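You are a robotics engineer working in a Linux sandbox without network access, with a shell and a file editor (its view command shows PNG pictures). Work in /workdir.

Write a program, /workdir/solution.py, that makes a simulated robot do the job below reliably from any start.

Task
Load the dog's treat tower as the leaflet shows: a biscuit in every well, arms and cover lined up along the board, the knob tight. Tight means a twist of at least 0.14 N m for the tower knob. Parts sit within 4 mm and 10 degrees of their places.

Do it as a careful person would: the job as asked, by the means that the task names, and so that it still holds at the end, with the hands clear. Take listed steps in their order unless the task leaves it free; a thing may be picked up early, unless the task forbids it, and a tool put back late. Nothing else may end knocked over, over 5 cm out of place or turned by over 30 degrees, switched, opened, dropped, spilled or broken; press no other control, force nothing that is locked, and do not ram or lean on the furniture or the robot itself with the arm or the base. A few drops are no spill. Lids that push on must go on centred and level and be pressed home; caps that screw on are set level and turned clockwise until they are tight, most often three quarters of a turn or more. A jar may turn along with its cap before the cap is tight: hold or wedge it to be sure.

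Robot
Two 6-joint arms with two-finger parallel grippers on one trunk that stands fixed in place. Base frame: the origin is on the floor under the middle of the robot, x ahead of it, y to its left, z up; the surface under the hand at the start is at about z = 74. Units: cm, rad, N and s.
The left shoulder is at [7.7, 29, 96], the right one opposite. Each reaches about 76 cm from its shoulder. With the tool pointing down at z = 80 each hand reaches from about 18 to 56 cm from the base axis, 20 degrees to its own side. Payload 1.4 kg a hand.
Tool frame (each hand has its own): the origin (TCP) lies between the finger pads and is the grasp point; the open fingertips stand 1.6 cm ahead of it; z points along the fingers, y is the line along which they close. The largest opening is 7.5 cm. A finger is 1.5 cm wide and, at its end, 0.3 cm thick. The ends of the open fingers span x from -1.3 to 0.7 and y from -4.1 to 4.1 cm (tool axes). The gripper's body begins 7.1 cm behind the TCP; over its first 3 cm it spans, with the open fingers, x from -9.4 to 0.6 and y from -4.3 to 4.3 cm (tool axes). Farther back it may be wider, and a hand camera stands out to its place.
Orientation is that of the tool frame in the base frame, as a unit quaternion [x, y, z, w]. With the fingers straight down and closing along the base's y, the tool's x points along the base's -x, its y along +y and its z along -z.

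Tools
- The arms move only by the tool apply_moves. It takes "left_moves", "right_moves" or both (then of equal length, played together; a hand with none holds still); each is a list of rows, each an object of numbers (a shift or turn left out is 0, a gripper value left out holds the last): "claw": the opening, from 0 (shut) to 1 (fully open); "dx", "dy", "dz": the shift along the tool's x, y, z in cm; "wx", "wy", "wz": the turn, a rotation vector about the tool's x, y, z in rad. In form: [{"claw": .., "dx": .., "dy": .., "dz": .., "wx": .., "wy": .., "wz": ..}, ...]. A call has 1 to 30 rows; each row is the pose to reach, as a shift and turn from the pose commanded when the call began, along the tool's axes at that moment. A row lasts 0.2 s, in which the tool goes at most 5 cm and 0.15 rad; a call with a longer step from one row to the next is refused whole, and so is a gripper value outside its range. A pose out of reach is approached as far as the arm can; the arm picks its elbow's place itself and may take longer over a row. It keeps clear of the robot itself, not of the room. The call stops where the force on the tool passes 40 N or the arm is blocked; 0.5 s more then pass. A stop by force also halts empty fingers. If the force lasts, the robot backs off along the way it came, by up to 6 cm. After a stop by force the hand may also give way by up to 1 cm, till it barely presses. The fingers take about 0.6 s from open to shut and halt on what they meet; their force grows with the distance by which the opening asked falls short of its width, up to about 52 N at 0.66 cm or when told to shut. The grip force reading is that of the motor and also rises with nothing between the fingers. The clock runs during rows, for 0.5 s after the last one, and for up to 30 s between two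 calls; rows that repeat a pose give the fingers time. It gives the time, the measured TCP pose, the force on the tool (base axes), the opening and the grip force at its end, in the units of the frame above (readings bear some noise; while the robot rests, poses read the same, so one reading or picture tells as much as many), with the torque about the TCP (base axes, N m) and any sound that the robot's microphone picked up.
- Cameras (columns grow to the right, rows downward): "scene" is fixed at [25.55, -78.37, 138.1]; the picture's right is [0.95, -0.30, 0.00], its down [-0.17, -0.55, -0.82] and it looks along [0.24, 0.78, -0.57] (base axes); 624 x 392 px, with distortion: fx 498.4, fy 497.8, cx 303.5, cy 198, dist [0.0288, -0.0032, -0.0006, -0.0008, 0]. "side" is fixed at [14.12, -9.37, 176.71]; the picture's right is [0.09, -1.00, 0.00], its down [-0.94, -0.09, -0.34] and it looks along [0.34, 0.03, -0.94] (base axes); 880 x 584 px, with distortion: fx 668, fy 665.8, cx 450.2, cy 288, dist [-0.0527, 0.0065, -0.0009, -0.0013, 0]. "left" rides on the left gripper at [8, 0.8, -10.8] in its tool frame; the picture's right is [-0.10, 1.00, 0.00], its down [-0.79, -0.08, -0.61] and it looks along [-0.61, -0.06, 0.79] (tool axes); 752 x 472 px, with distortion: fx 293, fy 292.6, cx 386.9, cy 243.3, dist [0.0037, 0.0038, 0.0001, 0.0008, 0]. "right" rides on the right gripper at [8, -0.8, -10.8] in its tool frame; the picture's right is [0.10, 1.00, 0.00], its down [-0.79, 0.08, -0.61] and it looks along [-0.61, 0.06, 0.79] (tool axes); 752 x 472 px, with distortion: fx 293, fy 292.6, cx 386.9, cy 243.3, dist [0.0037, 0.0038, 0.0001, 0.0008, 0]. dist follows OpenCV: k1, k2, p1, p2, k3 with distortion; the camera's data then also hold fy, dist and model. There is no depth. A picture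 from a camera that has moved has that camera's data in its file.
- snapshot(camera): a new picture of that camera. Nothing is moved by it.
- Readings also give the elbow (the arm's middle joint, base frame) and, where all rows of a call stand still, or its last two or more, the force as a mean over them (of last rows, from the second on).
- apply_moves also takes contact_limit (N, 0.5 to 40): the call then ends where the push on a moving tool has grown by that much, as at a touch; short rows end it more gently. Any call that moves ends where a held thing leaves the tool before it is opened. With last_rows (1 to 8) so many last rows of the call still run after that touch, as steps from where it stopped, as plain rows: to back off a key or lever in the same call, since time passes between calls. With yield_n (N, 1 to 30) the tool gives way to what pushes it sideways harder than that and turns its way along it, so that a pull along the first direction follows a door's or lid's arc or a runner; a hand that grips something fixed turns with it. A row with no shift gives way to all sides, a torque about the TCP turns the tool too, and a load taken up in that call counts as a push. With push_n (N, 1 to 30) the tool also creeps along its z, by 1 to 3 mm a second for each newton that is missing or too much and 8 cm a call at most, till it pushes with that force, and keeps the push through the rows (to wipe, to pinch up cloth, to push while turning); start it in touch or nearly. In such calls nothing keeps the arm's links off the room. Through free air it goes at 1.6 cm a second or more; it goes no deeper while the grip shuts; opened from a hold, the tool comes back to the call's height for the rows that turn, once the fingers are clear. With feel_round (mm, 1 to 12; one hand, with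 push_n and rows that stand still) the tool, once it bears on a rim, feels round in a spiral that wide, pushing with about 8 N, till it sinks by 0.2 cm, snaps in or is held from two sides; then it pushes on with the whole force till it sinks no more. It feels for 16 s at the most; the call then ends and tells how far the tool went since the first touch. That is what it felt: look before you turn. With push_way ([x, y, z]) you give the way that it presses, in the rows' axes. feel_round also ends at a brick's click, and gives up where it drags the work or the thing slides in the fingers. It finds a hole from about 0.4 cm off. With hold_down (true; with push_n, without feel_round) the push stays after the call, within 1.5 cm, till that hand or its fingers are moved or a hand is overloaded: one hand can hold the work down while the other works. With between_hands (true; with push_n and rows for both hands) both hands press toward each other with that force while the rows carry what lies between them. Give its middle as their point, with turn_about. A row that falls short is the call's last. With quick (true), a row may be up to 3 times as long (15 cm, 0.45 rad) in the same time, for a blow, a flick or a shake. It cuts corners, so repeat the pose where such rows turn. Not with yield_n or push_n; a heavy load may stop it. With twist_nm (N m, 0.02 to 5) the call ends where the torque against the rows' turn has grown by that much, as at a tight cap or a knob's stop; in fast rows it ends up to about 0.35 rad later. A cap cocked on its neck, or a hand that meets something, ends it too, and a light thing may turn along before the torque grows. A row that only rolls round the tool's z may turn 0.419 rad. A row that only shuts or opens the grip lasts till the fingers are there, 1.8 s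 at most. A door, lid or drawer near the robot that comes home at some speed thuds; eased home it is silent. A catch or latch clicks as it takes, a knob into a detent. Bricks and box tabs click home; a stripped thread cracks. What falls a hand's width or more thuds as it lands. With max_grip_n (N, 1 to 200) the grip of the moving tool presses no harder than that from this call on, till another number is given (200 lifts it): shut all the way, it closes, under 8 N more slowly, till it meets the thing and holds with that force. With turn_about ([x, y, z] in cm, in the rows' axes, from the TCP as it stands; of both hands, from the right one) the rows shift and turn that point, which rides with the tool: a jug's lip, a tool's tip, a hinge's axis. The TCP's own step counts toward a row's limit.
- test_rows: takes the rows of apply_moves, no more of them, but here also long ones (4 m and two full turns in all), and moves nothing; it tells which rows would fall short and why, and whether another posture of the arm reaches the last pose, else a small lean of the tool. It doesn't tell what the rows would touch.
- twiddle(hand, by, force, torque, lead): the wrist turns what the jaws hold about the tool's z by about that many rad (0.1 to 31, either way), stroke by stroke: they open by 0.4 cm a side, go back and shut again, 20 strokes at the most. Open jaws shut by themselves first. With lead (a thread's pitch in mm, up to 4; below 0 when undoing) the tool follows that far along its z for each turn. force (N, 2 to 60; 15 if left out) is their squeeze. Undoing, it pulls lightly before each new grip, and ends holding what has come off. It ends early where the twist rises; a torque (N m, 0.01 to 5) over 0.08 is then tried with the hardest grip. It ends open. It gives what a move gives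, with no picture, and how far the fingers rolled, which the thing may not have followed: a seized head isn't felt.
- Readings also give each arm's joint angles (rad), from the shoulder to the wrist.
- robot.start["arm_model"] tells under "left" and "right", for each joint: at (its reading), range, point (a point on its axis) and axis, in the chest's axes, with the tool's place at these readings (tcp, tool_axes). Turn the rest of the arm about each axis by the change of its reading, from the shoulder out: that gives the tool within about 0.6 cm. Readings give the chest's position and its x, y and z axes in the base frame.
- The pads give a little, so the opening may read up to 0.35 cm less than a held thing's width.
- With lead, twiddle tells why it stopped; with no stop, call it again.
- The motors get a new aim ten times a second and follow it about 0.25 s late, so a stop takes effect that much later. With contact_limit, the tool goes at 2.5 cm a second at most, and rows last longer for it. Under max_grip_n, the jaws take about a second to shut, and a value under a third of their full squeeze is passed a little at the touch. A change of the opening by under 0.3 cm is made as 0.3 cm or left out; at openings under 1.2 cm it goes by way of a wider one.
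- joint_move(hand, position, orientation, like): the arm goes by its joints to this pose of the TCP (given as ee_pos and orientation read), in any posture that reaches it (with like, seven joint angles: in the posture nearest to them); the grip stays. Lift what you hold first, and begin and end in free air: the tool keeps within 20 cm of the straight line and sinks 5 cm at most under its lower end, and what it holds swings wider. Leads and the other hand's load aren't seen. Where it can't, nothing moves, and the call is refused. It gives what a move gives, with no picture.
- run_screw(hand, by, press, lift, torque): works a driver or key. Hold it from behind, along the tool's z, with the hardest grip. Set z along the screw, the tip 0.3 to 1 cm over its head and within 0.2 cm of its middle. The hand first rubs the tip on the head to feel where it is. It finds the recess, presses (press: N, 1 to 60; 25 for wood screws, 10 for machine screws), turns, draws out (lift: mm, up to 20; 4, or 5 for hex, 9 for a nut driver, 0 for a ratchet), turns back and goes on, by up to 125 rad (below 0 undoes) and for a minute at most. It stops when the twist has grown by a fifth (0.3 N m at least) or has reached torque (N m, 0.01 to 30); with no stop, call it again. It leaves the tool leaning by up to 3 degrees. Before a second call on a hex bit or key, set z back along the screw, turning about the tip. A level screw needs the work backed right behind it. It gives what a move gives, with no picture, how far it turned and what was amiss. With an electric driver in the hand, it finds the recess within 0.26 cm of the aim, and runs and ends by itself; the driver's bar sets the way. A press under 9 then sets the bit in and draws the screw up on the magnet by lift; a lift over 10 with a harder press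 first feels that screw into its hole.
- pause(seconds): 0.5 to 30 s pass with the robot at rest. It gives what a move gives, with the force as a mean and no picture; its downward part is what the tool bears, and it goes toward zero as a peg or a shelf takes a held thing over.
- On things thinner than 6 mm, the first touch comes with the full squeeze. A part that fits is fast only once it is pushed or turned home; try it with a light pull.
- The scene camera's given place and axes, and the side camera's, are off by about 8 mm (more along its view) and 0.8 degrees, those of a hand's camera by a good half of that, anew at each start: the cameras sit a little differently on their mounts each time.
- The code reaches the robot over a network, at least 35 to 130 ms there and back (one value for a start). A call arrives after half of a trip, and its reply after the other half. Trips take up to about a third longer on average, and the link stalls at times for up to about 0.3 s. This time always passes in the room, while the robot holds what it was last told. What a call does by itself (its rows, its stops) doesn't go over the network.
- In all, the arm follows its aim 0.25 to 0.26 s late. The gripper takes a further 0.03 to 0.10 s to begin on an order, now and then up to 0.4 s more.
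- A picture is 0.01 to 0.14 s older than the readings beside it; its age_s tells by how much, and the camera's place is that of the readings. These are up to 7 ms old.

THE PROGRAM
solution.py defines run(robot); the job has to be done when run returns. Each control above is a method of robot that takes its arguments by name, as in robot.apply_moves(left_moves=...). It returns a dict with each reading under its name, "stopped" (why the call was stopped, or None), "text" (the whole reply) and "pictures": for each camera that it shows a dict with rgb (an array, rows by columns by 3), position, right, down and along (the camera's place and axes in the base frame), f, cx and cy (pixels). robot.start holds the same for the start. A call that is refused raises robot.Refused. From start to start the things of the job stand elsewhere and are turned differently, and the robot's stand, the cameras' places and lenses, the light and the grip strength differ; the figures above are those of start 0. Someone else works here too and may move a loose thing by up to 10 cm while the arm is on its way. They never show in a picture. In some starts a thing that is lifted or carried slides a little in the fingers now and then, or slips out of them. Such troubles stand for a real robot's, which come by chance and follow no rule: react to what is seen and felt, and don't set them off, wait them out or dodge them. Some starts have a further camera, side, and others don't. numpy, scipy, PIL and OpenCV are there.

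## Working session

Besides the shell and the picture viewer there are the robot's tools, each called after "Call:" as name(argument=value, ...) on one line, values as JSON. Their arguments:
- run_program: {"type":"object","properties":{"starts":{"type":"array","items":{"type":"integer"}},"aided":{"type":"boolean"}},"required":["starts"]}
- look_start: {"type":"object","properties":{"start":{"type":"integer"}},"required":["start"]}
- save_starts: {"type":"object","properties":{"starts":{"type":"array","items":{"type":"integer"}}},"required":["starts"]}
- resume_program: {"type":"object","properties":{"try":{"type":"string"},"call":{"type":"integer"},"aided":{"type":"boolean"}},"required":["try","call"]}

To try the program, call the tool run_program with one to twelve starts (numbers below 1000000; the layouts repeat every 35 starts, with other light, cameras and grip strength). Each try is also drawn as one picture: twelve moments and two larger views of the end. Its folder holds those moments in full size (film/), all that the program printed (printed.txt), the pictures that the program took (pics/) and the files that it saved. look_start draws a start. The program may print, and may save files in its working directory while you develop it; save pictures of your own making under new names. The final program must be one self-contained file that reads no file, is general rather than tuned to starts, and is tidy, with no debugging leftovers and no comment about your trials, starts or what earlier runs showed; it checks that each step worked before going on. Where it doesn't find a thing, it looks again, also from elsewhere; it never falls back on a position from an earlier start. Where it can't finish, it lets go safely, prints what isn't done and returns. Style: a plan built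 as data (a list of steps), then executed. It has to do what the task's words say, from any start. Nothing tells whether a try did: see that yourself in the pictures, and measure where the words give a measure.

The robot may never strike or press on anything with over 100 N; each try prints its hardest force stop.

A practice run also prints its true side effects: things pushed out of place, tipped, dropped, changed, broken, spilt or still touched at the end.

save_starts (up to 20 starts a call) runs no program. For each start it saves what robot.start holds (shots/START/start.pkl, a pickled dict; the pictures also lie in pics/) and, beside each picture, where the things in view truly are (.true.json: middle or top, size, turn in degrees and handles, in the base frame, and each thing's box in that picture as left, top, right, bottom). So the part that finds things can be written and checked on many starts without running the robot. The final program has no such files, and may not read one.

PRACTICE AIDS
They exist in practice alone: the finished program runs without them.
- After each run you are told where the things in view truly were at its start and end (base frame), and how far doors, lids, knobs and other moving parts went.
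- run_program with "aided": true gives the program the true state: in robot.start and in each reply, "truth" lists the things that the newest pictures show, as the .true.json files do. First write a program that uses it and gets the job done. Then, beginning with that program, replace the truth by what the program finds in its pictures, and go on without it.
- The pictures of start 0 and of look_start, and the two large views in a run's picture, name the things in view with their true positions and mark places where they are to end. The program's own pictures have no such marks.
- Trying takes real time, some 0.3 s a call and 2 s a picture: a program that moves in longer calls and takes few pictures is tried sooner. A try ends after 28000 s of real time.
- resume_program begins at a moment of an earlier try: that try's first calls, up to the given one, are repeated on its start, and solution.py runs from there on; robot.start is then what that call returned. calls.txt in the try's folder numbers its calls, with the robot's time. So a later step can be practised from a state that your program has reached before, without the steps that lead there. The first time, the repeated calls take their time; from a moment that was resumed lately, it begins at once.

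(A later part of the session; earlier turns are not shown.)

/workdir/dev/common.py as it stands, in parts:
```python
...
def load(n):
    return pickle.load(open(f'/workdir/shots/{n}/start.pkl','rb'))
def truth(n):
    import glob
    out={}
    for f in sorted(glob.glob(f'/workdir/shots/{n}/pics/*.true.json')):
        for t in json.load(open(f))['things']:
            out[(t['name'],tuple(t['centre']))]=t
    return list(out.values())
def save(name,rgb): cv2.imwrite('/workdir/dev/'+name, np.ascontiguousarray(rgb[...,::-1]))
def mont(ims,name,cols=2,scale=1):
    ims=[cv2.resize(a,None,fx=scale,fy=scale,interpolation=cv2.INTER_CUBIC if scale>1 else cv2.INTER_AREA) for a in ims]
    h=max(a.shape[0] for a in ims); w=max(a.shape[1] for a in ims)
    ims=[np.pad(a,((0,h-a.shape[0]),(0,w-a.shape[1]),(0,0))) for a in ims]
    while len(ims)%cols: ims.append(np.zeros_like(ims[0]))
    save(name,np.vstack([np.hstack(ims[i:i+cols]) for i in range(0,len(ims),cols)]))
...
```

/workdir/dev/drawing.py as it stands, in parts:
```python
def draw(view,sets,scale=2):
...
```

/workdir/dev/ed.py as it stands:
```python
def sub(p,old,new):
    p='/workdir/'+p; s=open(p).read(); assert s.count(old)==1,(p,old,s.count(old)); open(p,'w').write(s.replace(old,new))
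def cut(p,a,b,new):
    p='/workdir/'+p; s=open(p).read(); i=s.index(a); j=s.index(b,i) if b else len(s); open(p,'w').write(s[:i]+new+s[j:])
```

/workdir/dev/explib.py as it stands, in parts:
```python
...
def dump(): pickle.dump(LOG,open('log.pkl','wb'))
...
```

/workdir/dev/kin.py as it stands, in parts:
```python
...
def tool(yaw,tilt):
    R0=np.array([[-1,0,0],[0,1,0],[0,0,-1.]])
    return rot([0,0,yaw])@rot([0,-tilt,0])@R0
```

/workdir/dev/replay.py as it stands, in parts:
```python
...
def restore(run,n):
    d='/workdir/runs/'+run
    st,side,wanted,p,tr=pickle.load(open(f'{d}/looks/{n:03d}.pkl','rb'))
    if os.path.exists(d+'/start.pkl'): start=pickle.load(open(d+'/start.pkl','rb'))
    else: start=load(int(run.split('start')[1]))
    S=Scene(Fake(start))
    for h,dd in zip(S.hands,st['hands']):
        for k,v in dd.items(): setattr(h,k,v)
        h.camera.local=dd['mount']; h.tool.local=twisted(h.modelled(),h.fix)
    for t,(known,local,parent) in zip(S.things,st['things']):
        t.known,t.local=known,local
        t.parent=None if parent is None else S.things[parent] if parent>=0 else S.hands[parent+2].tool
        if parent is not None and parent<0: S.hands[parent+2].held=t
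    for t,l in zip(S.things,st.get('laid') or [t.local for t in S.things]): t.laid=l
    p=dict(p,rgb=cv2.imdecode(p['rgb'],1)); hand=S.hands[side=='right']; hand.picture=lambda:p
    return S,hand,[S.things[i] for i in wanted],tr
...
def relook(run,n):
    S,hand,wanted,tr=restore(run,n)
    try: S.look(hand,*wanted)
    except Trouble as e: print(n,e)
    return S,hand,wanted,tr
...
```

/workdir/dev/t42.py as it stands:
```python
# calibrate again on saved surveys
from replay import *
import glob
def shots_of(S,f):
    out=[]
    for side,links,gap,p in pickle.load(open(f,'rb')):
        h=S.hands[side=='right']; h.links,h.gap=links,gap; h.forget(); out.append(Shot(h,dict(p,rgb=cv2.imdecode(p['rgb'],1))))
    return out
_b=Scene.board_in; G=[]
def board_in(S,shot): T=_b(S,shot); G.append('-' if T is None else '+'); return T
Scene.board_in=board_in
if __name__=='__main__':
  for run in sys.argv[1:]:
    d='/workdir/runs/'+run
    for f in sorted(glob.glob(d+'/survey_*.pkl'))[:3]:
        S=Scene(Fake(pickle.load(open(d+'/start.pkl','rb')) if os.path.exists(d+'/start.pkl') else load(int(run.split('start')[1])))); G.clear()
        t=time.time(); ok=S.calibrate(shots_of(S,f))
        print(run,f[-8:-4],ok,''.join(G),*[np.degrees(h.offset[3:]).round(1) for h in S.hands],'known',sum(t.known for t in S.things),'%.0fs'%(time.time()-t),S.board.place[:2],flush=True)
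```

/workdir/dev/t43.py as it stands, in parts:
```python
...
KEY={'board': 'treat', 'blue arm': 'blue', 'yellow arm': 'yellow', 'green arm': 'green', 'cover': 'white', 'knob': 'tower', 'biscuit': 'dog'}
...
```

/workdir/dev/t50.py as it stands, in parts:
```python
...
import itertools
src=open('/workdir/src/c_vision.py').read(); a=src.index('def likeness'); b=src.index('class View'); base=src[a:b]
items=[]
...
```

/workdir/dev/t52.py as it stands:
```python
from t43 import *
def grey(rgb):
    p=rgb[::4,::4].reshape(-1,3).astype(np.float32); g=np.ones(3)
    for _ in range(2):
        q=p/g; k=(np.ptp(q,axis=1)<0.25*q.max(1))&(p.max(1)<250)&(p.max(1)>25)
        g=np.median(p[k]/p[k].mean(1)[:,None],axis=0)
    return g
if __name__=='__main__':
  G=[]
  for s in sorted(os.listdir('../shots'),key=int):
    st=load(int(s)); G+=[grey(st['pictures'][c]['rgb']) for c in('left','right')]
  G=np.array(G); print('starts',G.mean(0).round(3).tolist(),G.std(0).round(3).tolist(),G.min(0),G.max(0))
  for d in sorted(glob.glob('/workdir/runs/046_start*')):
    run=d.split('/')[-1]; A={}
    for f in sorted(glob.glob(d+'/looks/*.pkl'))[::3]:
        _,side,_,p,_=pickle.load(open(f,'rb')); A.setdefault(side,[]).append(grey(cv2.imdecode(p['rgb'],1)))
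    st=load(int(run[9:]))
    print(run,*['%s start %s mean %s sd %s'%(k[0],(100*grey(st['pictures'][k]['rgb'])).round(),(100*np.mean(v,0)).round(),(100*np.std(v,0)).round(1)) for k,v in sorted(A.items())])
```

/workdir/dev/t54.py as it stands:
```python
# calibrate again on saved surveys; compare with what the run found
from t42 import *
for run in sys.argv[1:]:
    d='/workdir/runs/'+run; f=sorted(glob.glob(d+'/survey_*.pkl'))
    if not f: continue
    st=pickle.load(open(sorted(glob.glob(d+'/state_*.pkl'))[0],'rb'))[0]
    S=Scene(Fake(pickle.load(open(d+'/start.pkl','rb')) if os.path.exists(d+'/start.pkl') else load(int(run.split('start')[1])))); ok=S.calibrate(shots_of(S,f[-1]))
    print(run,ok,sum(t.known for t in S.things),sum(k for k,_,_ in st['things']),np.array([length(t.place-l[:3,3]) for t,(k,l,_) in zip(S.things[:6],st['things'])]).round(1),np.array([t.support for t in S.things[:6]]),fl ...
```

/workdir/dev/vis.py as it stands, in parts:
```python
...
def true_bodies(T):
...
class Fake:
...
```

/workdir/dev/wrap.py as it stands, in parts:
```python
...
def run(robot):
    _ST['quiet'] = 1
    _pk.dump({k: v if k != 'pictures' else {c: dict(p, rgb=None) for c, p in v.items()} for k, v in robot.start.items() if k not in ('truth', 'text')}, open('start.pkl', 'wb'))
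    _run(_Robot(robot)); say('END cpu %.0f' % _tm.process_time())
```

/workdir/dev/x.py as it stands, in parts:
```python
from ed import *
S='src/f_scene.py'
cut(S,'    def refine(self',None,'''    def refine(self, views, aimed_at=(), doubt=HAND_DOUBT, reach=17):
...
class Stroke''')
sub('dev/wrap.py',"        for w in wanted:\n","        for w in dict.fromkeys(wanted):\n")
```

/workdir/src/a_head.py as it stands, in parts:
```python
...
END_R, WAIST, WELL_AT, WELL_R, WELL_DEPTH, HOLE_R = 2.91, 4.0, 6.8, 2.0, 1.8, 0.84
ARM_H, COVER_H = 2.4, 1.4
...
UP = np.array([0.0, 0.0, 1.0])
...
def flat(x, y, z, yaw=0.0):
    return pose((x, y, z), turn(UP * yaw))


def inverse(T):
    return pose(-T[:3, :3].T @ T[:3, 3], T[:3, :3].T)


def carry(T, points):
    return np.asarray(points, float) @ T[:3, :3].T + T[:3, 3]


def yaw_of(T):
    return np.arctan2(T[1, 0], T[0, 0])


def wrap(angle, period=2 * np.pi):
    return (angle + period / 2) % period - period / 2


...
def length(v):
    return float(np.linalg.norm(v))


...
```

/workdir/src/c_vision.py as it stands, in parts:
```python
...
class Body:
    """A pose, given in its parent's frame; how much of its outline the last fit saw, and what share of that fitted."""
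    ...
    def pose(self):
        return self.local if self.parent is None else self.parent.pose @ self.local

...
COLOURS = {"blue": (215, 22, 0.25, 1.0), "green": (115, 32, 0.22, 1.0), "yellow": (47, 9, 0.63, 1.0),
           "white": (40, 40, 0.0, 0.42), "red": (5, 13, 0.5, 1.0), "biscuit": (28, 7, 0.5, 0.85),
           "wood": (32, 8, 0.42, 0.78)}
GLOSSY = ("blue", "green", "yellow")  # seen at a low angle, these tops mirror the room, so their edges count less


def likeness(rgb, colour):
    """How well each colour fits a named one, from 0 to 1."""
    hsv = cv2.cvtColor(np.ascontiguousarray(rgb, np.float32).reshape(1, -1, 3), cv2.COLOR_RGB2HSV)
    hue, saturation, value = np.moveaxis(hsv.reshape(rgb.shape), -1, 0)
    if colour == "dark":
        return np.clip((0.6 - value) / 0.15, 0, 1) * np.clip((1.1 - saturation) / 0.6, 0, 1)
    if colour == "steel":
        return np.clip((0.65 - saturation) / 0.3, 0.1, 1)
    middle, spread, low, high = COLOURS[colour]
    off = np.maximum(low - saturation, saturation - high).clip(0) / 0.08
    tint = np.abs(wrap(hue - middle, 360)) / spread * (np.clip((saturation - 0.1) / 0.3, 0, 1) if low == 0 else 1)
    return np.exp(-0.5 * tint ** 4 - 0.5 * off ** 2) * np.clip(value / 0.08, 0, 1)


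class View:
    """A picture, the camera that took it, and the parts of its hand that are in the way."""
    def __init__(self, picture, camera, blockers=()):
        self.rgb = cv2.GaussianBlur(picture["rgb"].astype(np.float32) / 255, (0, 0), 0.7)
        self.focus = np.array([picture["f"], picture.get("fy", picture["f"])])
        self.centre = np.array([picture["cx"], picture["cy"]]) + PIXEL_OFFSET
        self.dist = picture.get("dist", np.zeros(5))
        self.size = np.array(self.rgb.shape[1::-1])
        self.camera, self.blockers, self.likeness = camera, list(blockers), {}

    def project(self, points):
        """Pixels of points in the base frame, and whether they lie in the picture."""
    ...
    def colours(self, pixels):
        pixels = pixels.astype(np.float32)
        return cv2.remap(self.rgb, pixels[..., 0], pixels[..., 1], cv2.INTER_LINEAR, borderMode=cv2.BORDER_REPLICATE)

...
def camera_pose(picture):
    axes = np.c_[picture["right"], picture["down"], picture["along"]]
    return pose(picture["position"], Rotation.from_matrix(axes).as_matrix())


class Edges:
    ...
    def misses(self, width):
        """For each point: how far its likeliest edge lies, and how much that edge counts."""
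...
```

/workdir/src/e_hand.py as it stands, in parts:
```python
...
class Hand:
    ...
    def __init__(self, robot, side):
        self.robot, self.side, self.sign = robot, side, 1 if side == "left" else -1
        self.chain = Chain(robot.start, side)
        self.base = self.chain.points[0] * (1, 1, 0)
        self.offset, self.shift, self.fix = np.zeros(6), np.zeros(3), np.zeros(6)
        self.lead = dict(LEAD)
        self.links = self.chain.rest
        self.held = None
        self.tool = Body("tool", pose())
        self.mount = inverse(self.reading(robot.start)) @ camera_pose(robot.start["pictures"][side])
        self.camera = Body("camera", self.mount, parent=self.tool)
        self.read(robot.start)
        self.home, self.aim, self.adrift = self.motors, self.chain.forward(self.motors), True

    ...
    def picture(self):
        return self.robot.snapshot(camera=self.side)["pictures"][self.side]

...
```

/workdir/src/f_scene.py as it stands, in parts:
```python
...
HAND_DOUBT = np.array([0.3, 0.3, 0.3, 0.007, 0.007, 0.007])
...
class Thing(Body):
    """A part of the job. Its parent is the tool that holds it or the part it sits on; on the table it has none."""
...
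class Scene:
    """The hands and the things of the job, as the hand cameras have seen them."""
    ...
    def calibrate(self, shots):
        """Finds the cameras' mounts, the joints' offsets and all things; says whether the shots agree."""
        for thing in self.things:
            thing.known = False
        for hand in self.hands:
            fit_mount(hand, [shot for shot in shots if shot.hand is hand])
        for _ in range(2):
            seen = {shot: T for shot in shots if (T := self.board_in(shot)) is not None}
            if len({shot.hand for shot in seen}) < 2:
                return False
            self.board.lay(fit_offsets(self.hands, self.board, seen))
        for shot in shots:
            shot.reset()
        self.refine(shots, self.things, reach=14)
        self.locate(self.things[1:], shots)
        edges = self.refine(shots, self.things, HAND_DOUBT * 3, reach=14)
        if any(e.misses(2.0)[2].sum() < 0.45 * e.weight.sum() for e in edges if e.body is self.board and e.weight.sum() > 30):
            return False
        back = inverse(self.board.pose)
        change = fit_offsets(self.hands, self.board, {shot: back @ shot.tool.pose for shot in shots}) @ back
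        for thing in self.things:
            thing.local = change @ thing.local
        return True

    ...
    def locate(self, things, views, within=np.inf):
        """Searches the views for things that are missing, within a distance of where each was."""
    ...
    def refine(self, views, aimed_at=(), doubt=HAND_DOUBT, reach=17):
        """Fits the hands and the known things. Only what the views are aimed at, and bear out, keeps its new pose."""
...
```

```bash
cd /workdir/dev && cat > t55.py <<'E'
from t42 import *
_bo=Scene.bears_out
def bo(S,t,T,p,v):
    r=_bo(S,t,T,p,v)
    if t.colour==W: print('    ',t.name,T[:3,3],round(np.degrees(yaw_of(T))),r,'%.2f/%d'%(t.support,t.seen),t.place if r else '')
    return r
Scene.bears_out=bo
for run,W,y in (('046_start2','yellow',(45,8,.7,1)),('046_start2','yellow',(47,9,.63,1)),('046_start21','biscuit',(47,9,.63,1)),('046_start21','',(45,8,.7,1)),('042_start5','biscuit',(47,9,.63,1))):
    COLOURS['yellow']=y; G.clear()
    d='/workdir/runs/'+run; f=sorted(glob.glob(d+'/survey_*.pkl'))
    S=Scene(Fake(pickle.load(open(d+'/start.pkl','rb')))); ok=S.calibrate(shots_of(S,f[-1]))
    print(run,y,ok,''.join(G),sum(t.known for t in S.things),[(round(e.misses(2.0)[2].sum()/e.weight.sum(),2),int(e.weight.sum())) for e in S.edges if e.body is S.board])
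E
python t55.py 2>&1 | sed 's/np.float64//g' | cut -c1-200
```

```text
     yellow arm [68.8 20.  74. ] 12 False 0.45/646 
     yellow arm [68.  18.8 74. ] 12 False 0.45/648 
     yellow arm [93.6 18.4 74. ] 90 False 0.11/319 
     yellow arm [92.4 45.2 74. ] 0 False 0.08/278 
     yellow arm [62.  44.8 74. ] 6 False 0.19/408 
     yellow arm [87.2  4.  74. ] 162 False 0.05/253 
     yellow arm [ 93.6 -43.6  74. ] 90 False 0.06/399 
     yellow arm [88.   2.4 74. ] 156 False 0.05/257 
     yellow arm [ 93.6 -49.6  74. ] 90 False 0.09/326 
     yellow arm [93.6 30.8 74. ] 90 False 0.10/404 
     yellow arm [93.6 33.2 74. ] 90 False 0.10/406 
046_start2 (45, 8, 0.7, 1) True ++++++++++++++++++++ 11 [((0.49), 48), ((0.42), 72), ((0.43), 83), ((0.46), 65), ((0.49), 72), ((0.5), 78), ((0.52), 107), ((0.38), 93), ((0.4), 115), ((0.5), 62)]
     yellow arm [68.  18.8 74. ] 12 False 0.45/648 
     yellow arm [68.8 19.6 74. ] 6 False 0.44/647 
     yellow arm [ 93.6 -68.   74. ] 90 False 0.16/137 
     yellow arm [93.6 18.4 74. ] 90 False 0.11/327 
     yellow arm [ 93.6 -49.6  74. ] 90 False 0.10/322 
     yellow arm [61.6 44.8 74. ] 6 False 0.20/413 
     yellow arm [93.6 31.2 74. ] 90 False 0.11/406 
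     yellow arm [ 93.6 -43.6  74. ] 90 False 0.07/398 
     yellow arm [87.2  4.  74. ] 162 False 0.05/254 
     yellow arm [50.8 50.  74. ] 90 False 0.14/403 
     yellow arm [50.4 53.2 74. ] 96 False 0.18/371 
046_start2 (47, 9, 0.63, 1) True ++++++++++++++++++++ 11 [((0.49), 48), ((0.42), 72), ((0.43), 83), ((0.46), 65), ((0.49), 72), ((0.5), 78), ((0.52), 107), ((0.38), 93), ((0.4), 115), ((0.5), 62)]
     biscuit [ 48.  -10.8  74. ] 0 True 0.68/118 [ 48.01 -10.84  74.  ]
     biscuit [32.4  8.  74. ] 0 False 0.36/60 
     biscuit [42.   8.8 74. ] 0 True 0.61/93 [41.19  8.76 74.  ]
     biscuit [48.   1.2 74. ] 0 False 0.42/150 
     biscuit [42.8 -7.2 74. ] 0 True 0.54/111 [42.86 -7.23 74.  ]
     biscuit [ 43.2 -19.2  74. ] 0 True 0.75/86 [ 43.07 -19.25  74.  ]
     biscuit [ 80.  -20.4  74. ] 0 False 0.26/77 
     biscuit [84.4 -2.8 74. ] 0 False 0.15/47 
     biscuit [ 78.8 -14.8  74. ] 0 False 0.28/74 
     biscuit [ 79.2 -16.   74. ] 0 False 0.30/75 
     biscuit [82.4 -8.8 74. ] 0 False 0.10/54 
     biscuit [79.6 -2.4 74. ] 0 False 0.25/50 
     biscuit [ 90.  -13.2  74. ] 0 False 0.10/59 
     biscuit [82.4  0.4 74. ] 0 False 0.12/51 
     biscuit [81.6 -2.  74. ] 0 False 0.25/50 
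     biscuit [78.4 -6.4 74. ] 0 False 0.21/53 
046_start21 (47, 9, 0.63, 1) False +-+-+++++++-+-++++++ 10 [((0.59), 44), ((0.44), 74), ((0.51), 86), ((0.49), 82), ((0.6), 57), ((0.83), 65), ((0.82), 103), ((0.85), 106), ((0.81), 108), ((0.85), 56)
046_start21 (45, 8, 0.7, 1) False +-+-+++++++-+-++++++ 10 [((0.6), 44), ((0.44), 74), ((0.51), 86), ((0.49), 82), ((0.59), 57), ((0.84), 65), ((0.83), 103), ((0.85), 106), ((0.81), 108), ((0.85), 56)]
     biscuit [ 39.6 -14.8  74. ] 0 True 0.65/79 [ 39.35 -15.1   74.  ]
     biscuit [51.2 32.8 74. ] 0 True 0.52/72 [51.25 32.71 74.  ]
     biscuit [ 34.8 -20.8  74. ] 0 True 0.65/65 [ 34.93 -20.71  74.  ]
     biscuit [28.8  2.4 74. ] 0 True 0.53/59 [28.73  2.31 74.  ]
     biscuit [ 35.2 -19.6  74. ] 0 False 0.66/64 
     biscuit [68.4 12.8 74. ] 0 False 0.45/87 
     biscuit [ 38.8 -32.8  74. ] 0 True 0.60/48 [ 38.73 -33.04  74.  ]
     biscuit [51.2 31.6 74. ] 0 False 0.52/68 
     biscuit [67.2 11.6 74. ] 0 False 0.44/87 
     biscuit [ 73.6 -14.   74. ] 0 False 0.18/78 
     biscuit [ 72.4 -15.2  74. ] 0 False 0.19/79 
     biscuit [72.4 -6.  74. ] 0 False 0.12/67 
     biscuit [73.2 -4.  74. ] 0 False 0.12/62 
     biscuit [ 77.2 -32.   74. ] 0 False 0.13/72 
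     biscuit [ 76.4 -28.8  74. ] 0 False 0.12/77 
     biscuit [ 74.  -11.6  74. ] 0 False 0.13/76 
042_start5 (47, 9, 0.63, 1) True ++++++++++++++++++++ 11 [((0.3), 53), ((0.17), 89), ((0.3), 107), ((0.29), 73), ((0.36), 81), ((0.23), 79), ((0.13), 108), ((0.24), 94), ((0.14), 102), ((0.23), 63)]
```

```bash
cd /workdir/dev && cat > t56.py <<'E'
from t42 import *
d='/workdir/runs/046_start21'; f=sorted(glob.glob(d+'/survey_*.pkl'))
S=Scene(Fake(pickle.load(open(d+'/start.pkl','rb')))); sh=shots_of(S,f[-1]); ok=S.calibrate(sh)
mont([draw(v,[e for e in S.edges if e.view is v],1)[::-1,::-1] for v in (sh[1],sh[6])],'a.png',2,1)
for v in (sh[1],sh[6]):
  for e in S.edges:
    if e.view is v and e.body is S.board:
      for k in(-2.5,2.5):
        p=v.project(carry(e.body.pose,e.points))[0]+k*e.normal
        print(k,np.percentile(cv2.cvtColor(v.colours(p[None]),cv2.COLOR_RGB2HSV)[0],[10,50,90],axis=0).T.round(2).tolist())
E
python t56.py | sed -E 's/([0-9]\.[0-9]{2})[0-9]+/\1/g'
```

```text
-2.5 [[28.11, 30.22, 31.52], [0.48, 0.57, 0.61], [0.33, 0.43, 0.58]]
2.5 [[29.65, 34.6, 38.68], [0.25, 0.38, 0.52], [0.17, 0.21, 0.32]]
-2.5 [[30.29, 32.13, 33.43], [0.45, 0.55, 0.6], [0.34, 0.52, 0.59]]
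2.5 [[29.65, 37.56, 42.9], [0.19, 0.26, 0.36], [0.17, 0.28, 0.35]]
```

View /workdir/dev/a.png

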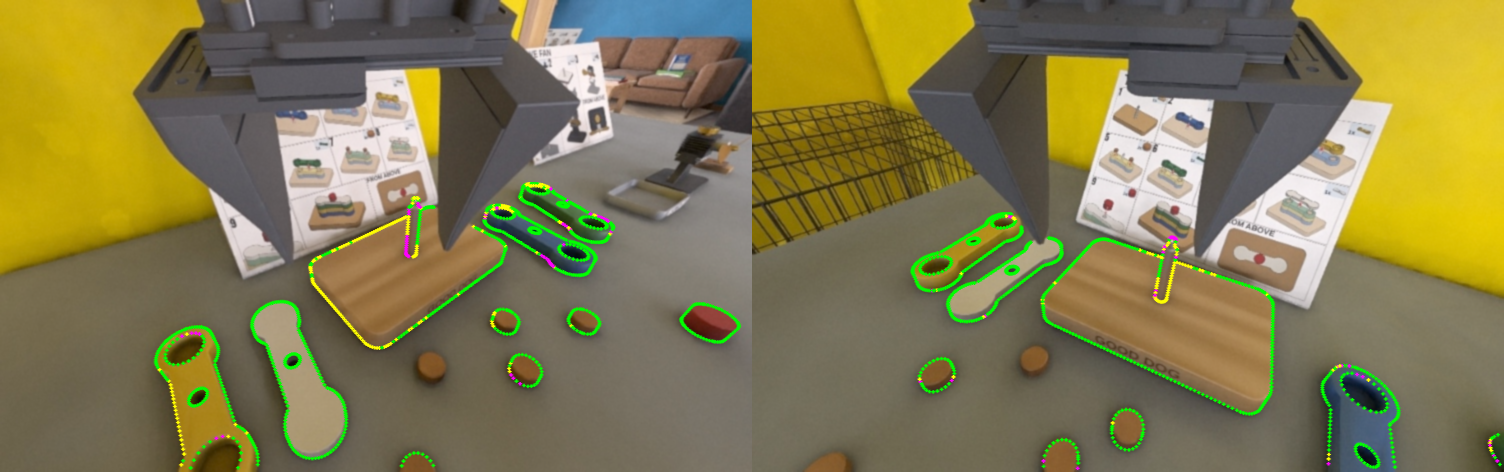

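```bash
cd /workdir/dev && cat common.py | head -30; cat > t57.py <<'E'
from t52 import *
import json
def grey2(rgb):
    p=rgb[::4,::4].reshape(-1,3)+1.0; k=(np.ptp(p,axis=1)<0.4*p.max(1))&(p.max(1)<250)
    return np.median(p[k]/p[k].mean(1)[:,None],axis=0)
def grey3(rgb):
    p=rgb[::4,::4].reshape(-1,3)+1.0; k=(np.ptp(p,axis=1)<0.42*p.max(1))&(p.max(1)<250)
    return np.mean(p[k]/p[k].mean(1)[:,None],axis=0)
rows=[]
for s in sorted(os.listdir('../shots'),key=int):
    st=load(int(s))
    for c in('left','right'):
        p=st['pictures'][c]; T=truth(int(s)); b=[x for x in true_bodies(T) if x.name=='board'][0]
        v=View(p,Body('c',camera_pose(p)))
        def col(P):
            px,ok=v.project(carry(b.pose,P)); C=v.colours(px[None])[0][ok]; return C
        C=col([(x,y,3.25) for x in range(-10,11,2) for y in(-5,-3,0,3,5)]); C=C[np.ptp(C,axis=1)>0.25*C.max(1)]
        px,ok=v.project(np.array([(x,y,74) for x in range(30,50,2) for y in range(-30,30,3)])); D=v.colours(px[None])[0][ok]
        if len(C)>8: rows.append((np.median(C,0),np.median(D,0),grey(p['rgb']),grey2(p['rgb']),grey3(p['rgb'])))
R=np.array(rows,np.float32); print(len(R))
for k in(None,2,3,4):
    g=1 if k is None else R[:,k]/R[:,k].mean(0)
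    out=[]
    for j in(0,1):
        h=cv2.cvtColor((R[:,j]/g)[None],cv2.COLOR_RGB2HSV)[0]; out+=['h',np.percentile(h[:,0],[0,10,50,90,100]).round(),'s',np.percentile(100*h[:,1],[0,10,50,90,100]).round()]
    print(k,*out,k and R[:,k].mean(0).round(3).tolist())
E
python t57.py
```

```text
import pickle, json, numpy as np, cv2
def load(n):
    return pickle.load(open(f'/workdir/shots/{n}/start.pkl','rb'))
def truth(n):
    import glob
    out={}
    for f in sorted(glob.glob(f'/workdir/shots/{n}/pics/*.true.json')):
        for t in json.load(open(f))['things']:
            out[(t['name'],tuple(t['centre']))]=t
    return list(out.values())
def save(name,rgb): cv2.imwrite('/workdir/dev/'+name, np.ascontiguousarray(rgb[...,::-1]))
def mont(ims,name,cols=2,scale=1):
    ims=[cv2.resize(a,None,fx=scale,fy=scale,interpolation=cv2.INTER_CUBIC if scale>1 else cv2.INTER_AREA) for a in ims]
    h=max(a.shape[0] for a in ims); w=max(a.shape[1] for a in ims)
    ims=[np.pad(a,((0,h-a.shape[0]),(0,w-a.shape[1]),(0,0))) for a in ims]
    while len(ims)%cols: ims.append(np.zeros_like(ims[0]))
    save(name,np.vstack([np.hstack(ims[i:i+cols]) for i in range(0,len(ims),cols)]))
def rd(f): return cv2.imread(f)[...,::-1].copy()
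70
None h [29. 32. 34. 39. 44.] s [32. 49. 57. 63. 65.] h [ 32.  41.  48.  62. 146.] s [ 8. 12. 19. 30. 35.] None
2 h [30. 33. 34. 37. 45.] s [19. 46. 58. 62. 66.] h [38. 46. 49. 52. 56.] s [10. 12. 20. 26. 39.] [1.0449999570846558, 1.031999945640564, 0.9229999780654907]
3 h [31. 33. 34. 37. 45.] s [19. 47. 58. 62. 66.] h [38. 46. 49. 52. 56.] s [10. 12. 20. 25. 39.] [1.0449999570846558, 1.031999945640564, 0.9240000247955322]
4 h [31. 33. 34. 37. 45.] s [23. 49. 58. 61. 65.] h [38. 46. 49. 51. 58.] s [10. 14. 19. 24. 36.] [1.0420000553131104, 1.027999997138977, 0.9300000071525574]
```

```bash
cd /workdir/dev && python - <<'E'
from ed import *
sub('src/c_vision.py','''def likeness(rgb, colour):''','''def colour_cast(rgb):
    """How a camera tints its pictures, judged by what is nearly grey in one."""
    pixels = rgb.reshape(-1, 3) + 1.0
    greys = pixels[(np.ptp(pixels, axis=1) < 0.42 * pixels.max(1)) & (pixels.max(1) < 250)]
    return (greys / greys.mean(1)[:, None]).mean(0) / GREY


def likeness(rgb, colour):''')
sub('src/c_vision.py','''GLOSSY = (''','''GREY = np.array([1.04, 1.03, 0.93])  # the tint of greys under the warm light for which these colours hold
GLOSSY = (''')
sub('src/c_vision.py','cv2.GaussianBlur(picture["rgb"].astype(np.float32) / 255, (0, 0), 0.7)','cv2.GaussianBlur((picture["rgb"] / (255 * picture["cast"])).astype(np.float32), (0, 0), 0.7)')
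sub('src/e_hand.py','return self.robot.snapshot(camera=self.side)["pictures"][self.side]','return dict(self.robot.snapshot(camera=self.side)["pictures"][self.side], cast=self.cast)')
sub('src/e_hand.py','''        self.camera = Body("camera", self.mount, parent=self.tool)
''','''        self.camera = Body("camera", self.mount, parent=self.tool)
        self.cast = colour_cast(robot.start["pictures"][side]["rgb"])
''')
sub('src/f_scene.py','''        self.refine(shots, self.things, reach=14)
        self.locate(self.things[1:], shots)
''','''        for doubt in (HAND_DOUBT, HAND_DOUBT * 3):
            self.refine(shots, self.things, doubt, reach=14)
            self.locate([thing for thing in self.things if not thing.known], shots)
''')
sub('dev/wrap.py',"dict(p, rgb=None)","dict(p, rgb=p['rgb'][::8, ::8].copy())")
sub('dev/replay.py',"p=dict(p,rgb=cv2.imdecode(p['rgb'],1)); hand=S.hands[side=='right'];","hand=S.hands[side=='right']; p=dict(p,rgb=cv2.imdecode(p['rgb'],1),cast=hand.cast);")
sub('dev/t42.py',"dict(p,rgb=cv2.imdecode(p['rgb'],1))","dict(p,rgb=cv2.imdecode(p['rgb'],1),cast=h.cast)")
import glob,pickle,re
from common import load
for f in glob.glob('/workdir/runs/*/start.pkl'):
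    n=int(re.search(r'_start(\d+)',f)[1])
    if n>=35: continue
    s=pickle.load(open(f,'rb')); o=load(n)
    for c in('left','right'): s['pictures'][c]['rgb']=o['pictures'][c]['rgb'][::8,::8].copy()
    pickle.dump(s,open(f,'wb'))
E
cat drawing.py | head -8; (python t43.py 046_start12 046_start21 046_start6 046_start5 > /tmp/a.txt 2>&1 & SET="COLOURS.update(wood=(34,8,0.42,0.78),biscuit=(29,7,0.48,0.85),yellow=(46,8,0.63,1))" python t43.py 046_start12 046_start21 046_start6 046_start5 > /tmp/b.txt 2>&1; wait); cat /tmp/a.txt /tmp/b.txt | cut -c1-420
```

```text
def draw(view,sets,scale=2):
    im=cv2.resize((view.rgb.clip(0,1)**0.8*255).astype(np.uint8),None,fx=scale,fy=scale,interpolation=cv2.INTER_CUBIC)
    for e in sets:
        if e.view is not view: continue
        w,m,wt=e.misses(2.0); u=view.project(w)[0]
        for p,q in zip(u,wt/e.weight):
            cv2.circle(im,tuple(((p+.5)*scale*8-4).astype(int)),10,(0,255,0) if q>0.4 else (255,255,0) if q>0.15 else (255,0,255),-1,cv2.LINE_AA,3)
    return im
    046_start12 32 biscuit [ 0.34 -0.13  0.04] 0.56
046_start12 152 the knob isn't where it was
    046_start21 26 blue arm [ 0.25 -0.25 -0.11] 0.62
    046_start21 28 blue arm [ 0.14 -0.35 -0.08] 0.62
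    046_start21 30 blue arm [ 0.27 -0.27 -0.05] 0.62
    046_start21 31 blue arm [ 0.3  -0.26 -0.03] 0.62
    046_start6 127 biscuit [-0.41  0.1   0.16] 0.60
    046_start5 60 green arm [0.4  0.39 0.02] 0.57
arm rms [0.118, 0.13, 0.098] biscuit rms [0.133, 0.107, 0.062] cover rms [0.057, 0.055, 0.06] knob rms [0.082, 0.084, 0.08]
arm [0.37 0.44 0.63] armH [0.53 0.6  0.64] armP [0.45 0.59 0.71] biscuit [0.57 0.67 0.84] biscuitH [0.49 0.59 0.76] biscuitP [0.75 0.79 0.91] board [0.42 0.67 0.82] cover [0.71 0.73 0.91] coverH [0.54 0.57 0.7 ] coverP [0.64 0.68 0.82] knob [0.76 0.76 0.78] knobH [0.74 0.85 0.91] knobP [0.63 0.74 0.8 ]
[]
    046_start12 22 blue arm [-0.16  0.45 -0.02] 0.62
    046_start12 32 biscuit [ 0.32 -0.17  0.04] 0.54
046_start12 152 the knob isn't where it was
    046_start21 26 blue arm [ 0.25 -0.25 -0.11] 0.62
    046_start21 28 blue arm [ 0.15 -0.36 -0.08] 0.62
    046_start21 30 blue arm [ 0.26 -0.26 -0.05] 0.62
    046_start21 31 blue arm [ 0.29 -0.26 -0.03] 0.62
    046_start6 127 biscuit [-0.41  0.09  0.17] 0.60
    046_start5 60 green arm [0.4 0.5 0. ] 0.57
arm rms [0.118, 0.129, 0.102] biscuit rms [0.133, 0.107, 0.061] cover rms [0.056, 0.056, 0.06] knob rms [0.082, 0.084, 0.08]
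arm [0.37 0.47 0.61] armH [0.54 0.6  0.64] armP [0.45 0.59 0.71] biscuit [0.54 0.67 0.83] biscuitH [0.48 0.57 0.76] biscuitP [0.73 0.79 0.92] board [0.44 0.67 0.81] cover [0.72 0.72 0.91] coverH [0.54 0.57 0.7 ] coverP [0.64 0.68 0.82] knob [0.75 0.76 0.79] knobH [0.74 0.85 0.91] knobP [0.64 0.74 0.8 ]
[]
```

```bash
cd /workdir/dev && python - <<'E'
from ed import *
sub('src/c_vision.py','"wood": (32, 8,','"wood": (33, 8,')
E
R=($(cd ../runs; ls -d 04[0-6]_*)); n=${#R[@]}; (python t54.py ${R[@]:0:$((n/2))} > /tmp/a.txt & python t54.py ${R[@]:$((n/2))} > /tmp/b.txt; wait); cat /tmp/a.txt /tmp/b.txt | cut -c1-100; ls ../runs/046_start5 | grep -v state_; cat > ends.py <<'E'
# biscuit offsets from the wells, from the last look that shows each
import pickle,glob,sys,numpy as np
for d in sorted(glob.glob('/workdir/runs/%s_start*'%sys.argv[1])):
    got={}
    for f in sorted(glob.glob(d+'/looks/*.pkl')):
        tr=pickle.load(open(f,'rb'))[4]; b=[x for x in tr if 'board' in x['name']]
        if not b: continue
        b=b[0]; a=np.radians(b['yaw']); R=np.array([[np.cos(a),np.sin(a)],[-np.sin(a),np.cos(a)]])
        for x in tr:
            if x['name'].startswith('dog') and min(abs(x['centre'][2]-z) for z in(78.5,80.9,83.4))<0.15:
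                p=R@(np.array(x['centre'][:2])-b['centre'][:2]); k=(round((x['centre'][2]-78.5)/2.4),int(np.sign(p[0])))
                if abs(abs(p[0])-6.8)<1: got.setdefault(k,[]).append(p-(6.8*k[1],0))
    print(d[-11:],*['%.2f'%np.hypot(*np.mean(v[-3:],0)) for k,v in sorted(got.items())],'| first',*['%.2f'%np.hypot(*v[0]) for k,v in sorted(got.items())])
E
python ends.py 046;  python ends.py 042
```

```text
042_start0 True 12 12 [0. 0. 0. 0. 0. 0.] [0.8  0.78 0.77 0.62 0.91 0.89]
042_start12 True 12 12 [0. 0. 0. 0. 0. 0.] [0.89 0.79 0.85 0.73 0.95 0.91]
042_start15 True 12 12 [0. 0. 0. 0. 0. 0.] [0.82 0.75 0.85 0.72 0.96 0.83]
042_start19 True 12 12 [0. 0. 0. 0. 0. 0.] [0.88 0.77 0.85 0.73 0.96 0.92]
042_start23 True 12 12 [0. 0. 0. 0. 0. 0.] [0.83 0.78 0.8  0.69 0.89 0.93]
042_start4 True 12 12 [0. 0. 0. 0. 0. 0.] [0.8  0.74 0.82 0.68 0.95 0.85]
042_start5 True 12 12 [0. 0. 0. 0. 0. 0.] [0.81 0.85 0.87 0.71 0.92 0.87]
042_start8 True 12 12 [0. 0. 0. 0. 0. 0.] [0.82 0.77 0.84 0.69 0.91 0.91]
046_start12 True 12 12 [0. 0. 0. 0. 0. 0.] [0.88 0.79 0.85 0.73 0.96 0.91]
046_start2 True 12 12 [0. 0. 0. 0. 0. 0.] [0.8  0.73 0.83 0.65 0.9  0.8 ]
046_start21 True 12 12 [0. 0. 0. 0. 0. 0.] [0.82 0.79 0.84 0.69 0.9  0.92]
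046_start23 True 12 12 [0. 0. 0. 0. 0. 0.] [0.83 0.78 0.8  0.68 0.88 0.92]
046_start27 True 12 12 [0. 0. 0. 0. 0. 0.] [0.87 0.79 0.86 0.69 0.95 0.91]
046_start31 True 12 12 [0. 0. 0. 0. 0. 0.] [0.9  0.86 0.84 0.78 0.97 0.9 ]
046_start5 True 12 12 [0. 0. 0. 0. 0. 0.] [0.81 0.85 0.87 0.71 0.92 0.87]
046_start6 True 12 12 [0. 0. 0. 0. 0. 0.] [0.91 0.8  0.83 0.7  0.97 0.93]
calls.txt
film
film.png
log.txt
looks
pics
printed.txt
solution.py
start.pkl
survey_0025.pkl
046_start12 0.34 0.21 0.22 0.28 0.08 0.21 | first 0.22 0.30 0.18 0.16 0.18 0.38
/046_start2 0.12 0.25 0.26 0.20 0.20 0.02 | first 0.08 0.21 0.02 0.21 0.08 0.28
046_start21 0.38 0.38 0.40 0.07 0.28 0.13 | first 0.42 0.42 0.14 0.11 0.39 0.14
046_start23 0.24 0.27 0.27 0.32 0.28 0.18 | first 0.21 0.23 0.13 0.38 0.13 0.15
046_start27 0.20 0.08 0.10 0.25 0.09 0.15 | first 0.08 0.15 0.16 0.35 0.71 0.25
046_start31 0.15 0.39 0.18 0.23 0.27 0.09 | first 0.06 0.26 0.28 0.34 0.22 0.17
/046_start5 0.18 0.31 0.40 0.21 0.09 0.31 | first 0.17 0.03 0.30 0.16 0.21 0.21
/046_start6 0.29 0.10 0.10 0.25 0.41 0.32 | first 0.02 0.08 0.10 0.10 0.10 0.16
/042_start0 0.20 0.42 0.16 0.50 0.22 0.31 | first 0.13 0.16 0.20 0.23 0.22 0.10
042_start12 0.43 0.24 0.33 0.02 | first 0.23 0.02 0.33 0.02
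042_start15 0.06 0.15 0.29 0.17 0.28 0.50 | first 0.36 0.20 0.29 0.17 0.16 0.27
042_start19 0.33 0.22 0.33 0.48 0.12 0.42 | first 0.32 0.17 0.28 0.21 0.29 0.33
042_start23 0.19 0.09 | first 0.28 0.38
/042_start4 0.31 0.13 0.09 0.24 0.18 0.25 | first 0.11 0.14 0.06 0.16 0.17 0.04
/042_start5 0.45 0.51 0.49 0.30 0.24 0.13 | first 0.16 0.10 0.23 0.10 0.38 0.19
/042_start8 0.28 0.13 0.22 0.42 0.12 0.33 | first 0.14 0.23 0.08 0.14 0.13 0.24
```

```bash
cd /workdir/dev && cat > t58.py <<'E'
# biscuit drops: estimate and truth before, and after, in the hand's heading frame, from the well's centre
from t43 import *
rows=[]
for d in sum((sorted(glob.glob('/workdir/runs/%s_start*'%r)) for r in sys.argv[1:]),[]):
    run=d.split('/')[-1]; prev=None
    for f in sorted(glob.glob(d+'/looks/*.pkl')):
        st,side,wanted,p,tr=pickle.load(open(f,'rb')); n=int(f[-7:-4])
        w=[i for i in wanted if i>=6]
        if w and st['things'][w[0]][2] in(1,2,3) and prev and (prev[0]['things'][w[0]][2] or 0)<0:
            r=[]
            for m in(n-1,n):
                S,hand,_,tr=relook(run,m); b=S.things[w[0]]; arm=S.things[st['things'][w[0]][2]]
                if m<n: yaw=yaw_of(hand.tool.pose)+np.pi; tilt=np.degrees(np.arccos(-hand.tool.pose[2,2]))
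                H=flat(0,0,0,-yaw)
                e=min((b.place-carry(arm.pose,(s*WELL_AT,0,ARM_H)) for s in(1,-1)),key=length)
                ta=[x for x in tr if x['name'].startswith(KEY[arm.name])]; tb=min((x for x in tr if x['name'].startswith('dog')),key=lambda x:length(x['centre']-b.place-UP*0.7))
                if not ta: break
                A=flat(*ta[0]['centre'],np.radians(ta[0]['yaw']))
                t=min((tb['centre']-carry(A,(s*WELL_AT,0,ARM_H/2+0.7)) for s in(1,-1)),key=length)
                r+=[*carry(H,e)*(1,hand.sign,1),*carry(H,t)*(1,hand.sign,1),tb['tilt']]
            else: rows.append(r+[tilt,hand.sign])
        prev=(st,)
R=np.array(rows); np.save('drops.npy',R); print(len(R))
def show(n,X): print(n,'mean',X.mean(0),'sd',X.std(0),'max',np.linalg.norm(X[:,:2],axis=1).max().round(2))
show('est before',R[:,0:3]); show('true before',R[:,3:6]); show('vision',R[:,0:3]-R[:,3:6]); show('true after',R[:,10:13]); show('drop',R[:,10:13]-R[:,3:6]); show('vision after',R[:,7:10]-R[:,10:13])
print('tilt',np.percentile(R[:,6],[50,90,100]))
for s in(1,-1): k=R[:,15]==s; show('drop %d'%s,(R[:,10:13]-R[:,3:6])[k]); show('vision %d'%s,(R[:,0:3]-R[:,3:6])[k])
print(R[np.linalg.norm(R[:,10:12],axis=1)>0.3][:,[3,4,5,6,7,8,10,11,14,15]])
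E
python t58.py 042 046
```

```text
90
est before mean [-0.01  0.    0.06] sd [0.06 0.07 0.12] max 0.16
true before mean [-0.07  0.01  0.11] sd [0.13 0.08 0.14] max 0.42
vision mean [ 0.07 -0.01 -0.05] sd [0.12 0.06 0.06] max 0.35
true after mean [-0.07  0.01 -1.74] sd [0.14 0.08 0.05] max 0.42
drop mean [ 0.01  0.   -1.84] sd [0.03 0.03 0.15] max 0.14
vision after mean [ 0.07 -0.01 -0.07] sd [0.09 0.05 0.07] max 0.26
tilt [1. 1. 2.]
drop 1 mean [ 0.    0.01 -1.85] sd [0.02 0.04 0.15] max 0.14
vision 1 mean [ 0.07 -0.01 -0.04] sd [0.13 0.06 0.07] max 0.33
drop -1 mean [ 0.01 -0.   -1.84] sd [0.03 0.02 0.14] max 0.14
vision -1 mean [ 0.06  0.   -0.05] sd [0.12 0.06 0.06] max 0.35
[[-0.4   0.12 -0.    1.   -0.2   0.1  -0.4   0.12 40.07  1.  ]
 [-0.31 -0.03  0.3   0.   -0.13  0.05 -0.31 -0.03 40.52  1.  ]
 [-0.3   0.09  0.1   0.   -0.07  0.09 -0.3   0.09 39.2   1.  ]
 [-0.32  0.04 -0.1   0.   -0.08 -0.   -0.32  0.04 39.94 -1.  ]
 [-0.31  0.1   0.3   0.   -0.06  0.07 -0.31  0.1  45.48  1.  ]]
```

```bash
cd /workdir/dev && cat > t59.py <<'E'
# biscuit drops: where the error ahead comes from
from t43 import *
for d in sum((sorted(glob.glob('/workdir/runs/%s_start*'%r)) for r in sys.argv[1:]),[]):
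    run=d.split('/')[-1]; prev=None; out={'left':[],'right':[]}
    for f in sorted(glob.glob(d+'/looks/*.pkl')):
        st,side,wanted,p,tr=pickle.load(open(f,'rb')); n=int(f[-7:-4])
        w=[i for i in wanted if i>=6]
        if w and st['things'][w[0]][2] in(1,2,3) and prev and (prev['things'][w[0]][2] or 0)<0:
            S,hand,_,tr=relook(run,n-1); b=S.things[w[0]]; arm=S.things[st['things'][w[0]][2]]
            H=flat(0,0,0,-yaw_of(hand.tool.pose)-np.pi)
            e=min((b.place-carry(arm.pose,(s*WELL_AT,0,ARM_H)) for s in(1,-1)),key=length)
            ta=[x for x in tr if x['name'].startswith(KEY[arm.name])]; tb=min((x for x in tr if x['name'].startswith('dog')),key=lambda x:length(x['centre']-b.place-UP*0.7))
            if not ta: continue
            A=flat(*ta[0]['centre'],np.radians(ta[0]['yaw']))
            t=min((tb['centre']-carry(A,(s*WELL_AT,0,ARM_H/2+0.7)) for s in(1,-1)),key=length)
            out[side].append('%s%3d(%3d)'%(arm.name[0],100*carry(H,e-t)[0],100*(inverse(b.laid)@b.local)[0,3]))
        prev=st
    print(run[:3],run[9:].ljust(2),'L',*out['left'],' R',*out['right'])
E
python t59.py 046
```

```text
046 12 L b 17( -2) y 11(  0) g  1(  7)  R b 11( -7) y -1( -3) g  0( -7)
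046 2  L  R b 19( -3) b  0( -5) y -3( -1) y  1(  0) g -4(  2) g 12( -4)
046 21 L b-15(  1)  R b  5( -5) y-19( -2) y  0( -1) g 22( -3) g -8( -6)
046 23 L  R b 29(  1) b-10(  2) y -3(  4) y  0(  1) g  9(  2) g  6( -5)
046 27 L b  8( -1) y  4( -9) g 13( -8)  R b 18( -7) y 13(  0) g  3(  0)
046 31 L b -7( -5) y  0( -5) y -7(  0) g -4( -8) g-15( -1)  R b 35( -9)
046 5  L b 10( -6) y 30(  0) g 20( -6)  R b 13( -7) y -4(  4) g 12( -3)
046 6  L b  2( -4) b  2(  0) y 26( -4) y  4(  0) g 13( -7) g-14(  1)  R
```

```bash
cd /workdir/dev && cat > t60.py <<'E'
# biscuit drops: error ahead for variants of the leeway
from t43 import *
items=[]
for d in sorted(glob.glob('/workdir/runs/046_start*')):
    run=d.split('/')[-1]; prev=None
    for f in sorted(glob.glob(d+'/looks/*.pkl')):
        st,side,wanted,p,tr=pickle.load(open(f,'rb')); n=int(f[-7:-4]); w=[i for i in wanted if i>=6]
        if w and st['things'][w[0]][2] in(1,2,3) and prev and (prev['things'][w[0]][2] or 0)<0: items.append((run,n-1,w[0],st['things'][w[0]][2]))
        prev=st
def errs():
    out=[]
    for run,n,i,j in items:
        S,hand,_,tr=relook(run,n); b=S.things[i]; arm=S.things[j]
        H=flat(0,0,0,-yaw_of(hand.tool.pose)-np.pi)
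        e=min((b.place-carry(arm.pose,(s*WELL_AT,0,ARM_H)) for s in(1,-1)),key=length)
        ta=[x for x in tr if x['name'].startswith(KEY[arm.name])]; tb=min((x for x in tr if x['name'].startswith('dog')),key=lambda x:length(x['centre']-b.place-UP*0.7))
        A=flat(*ta[0]['centre'],np.radians(ta[0]['yaw']))
        t=min((tb['centre']-carry(A,(s*WELL_AT,0,ARM_H/2+0.7)) for s in(1,-1)),key=length)
        out.append(np.r_[carry(H,e-t),(inverse(b.laid)@b.local)[[0,2],3],carry(H,b.place-arm.place)[:2],np.degrees(np.arccos(-hand.tool.pose[2,2])),tb['size'][0]])
    return np.array(out)
_l=Thing.leeway
if __name__=='__main__':
  for x in (0.01,0.1,0.2,1.0):
    Thing.leeway=lambda s: np.array([x,0.2,0.4,0,0,0]) if s.held and s.kind=='biscuit' else _l(s)
    E=errs(); print(x,'mean',E.mean(0),'sd',E.std(0),'corr',np.corrcoef(E.T)[0])
E
python t60.py 2>/dev/null
```

```text
0.01 mean [ 0.08 -0.01 -0.05 -0.   -0.   -1.11 -0.68 41.16  3.  ] sd [0.14 0.06 0.06 0.   0.03 3.48 5.68 2.57 0.  ] corr [ 1.    0.16 -0.73 -0.51 -0.31 -0.28  0.03  0.11   nan]
0.1 mean [ 0.05 -0.01 -0.04 -0.03  0.01 -1.14 -0.68 41.16  3.  ] sd [0.12 0.05 0.06 0.04 0.03 3.49 5.68 2.57 0.  ] corr [ 1.    0.08 -0.66 -0.29 -0.08 -0.23  0.09  0.26   nan]
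0.2 mean [ 0.02 -0.   -0.03 -0.06  0.02 -1.17 -0.68 41.16  3.  ] sd [0.11 0.05 0.05 0.09 0.03 3.51 5.68 2.57 0.  ] corr [ 1.   -0.   -0.59  0.04  0.01 -0.11  0.14  0.4    nan]
1.0 mean [-0.   -0.   -0.02 -0.08  0.02 -1.19 -0.68 41.16  3.  ] sd [0.14 0.05 0.05 0.16 0.04 3.53 5.68 2.57 0.  ] corr [ 1.   -0.17 -0.56  0.55 -0.26  0.06  0.21  0.46   nan]
```

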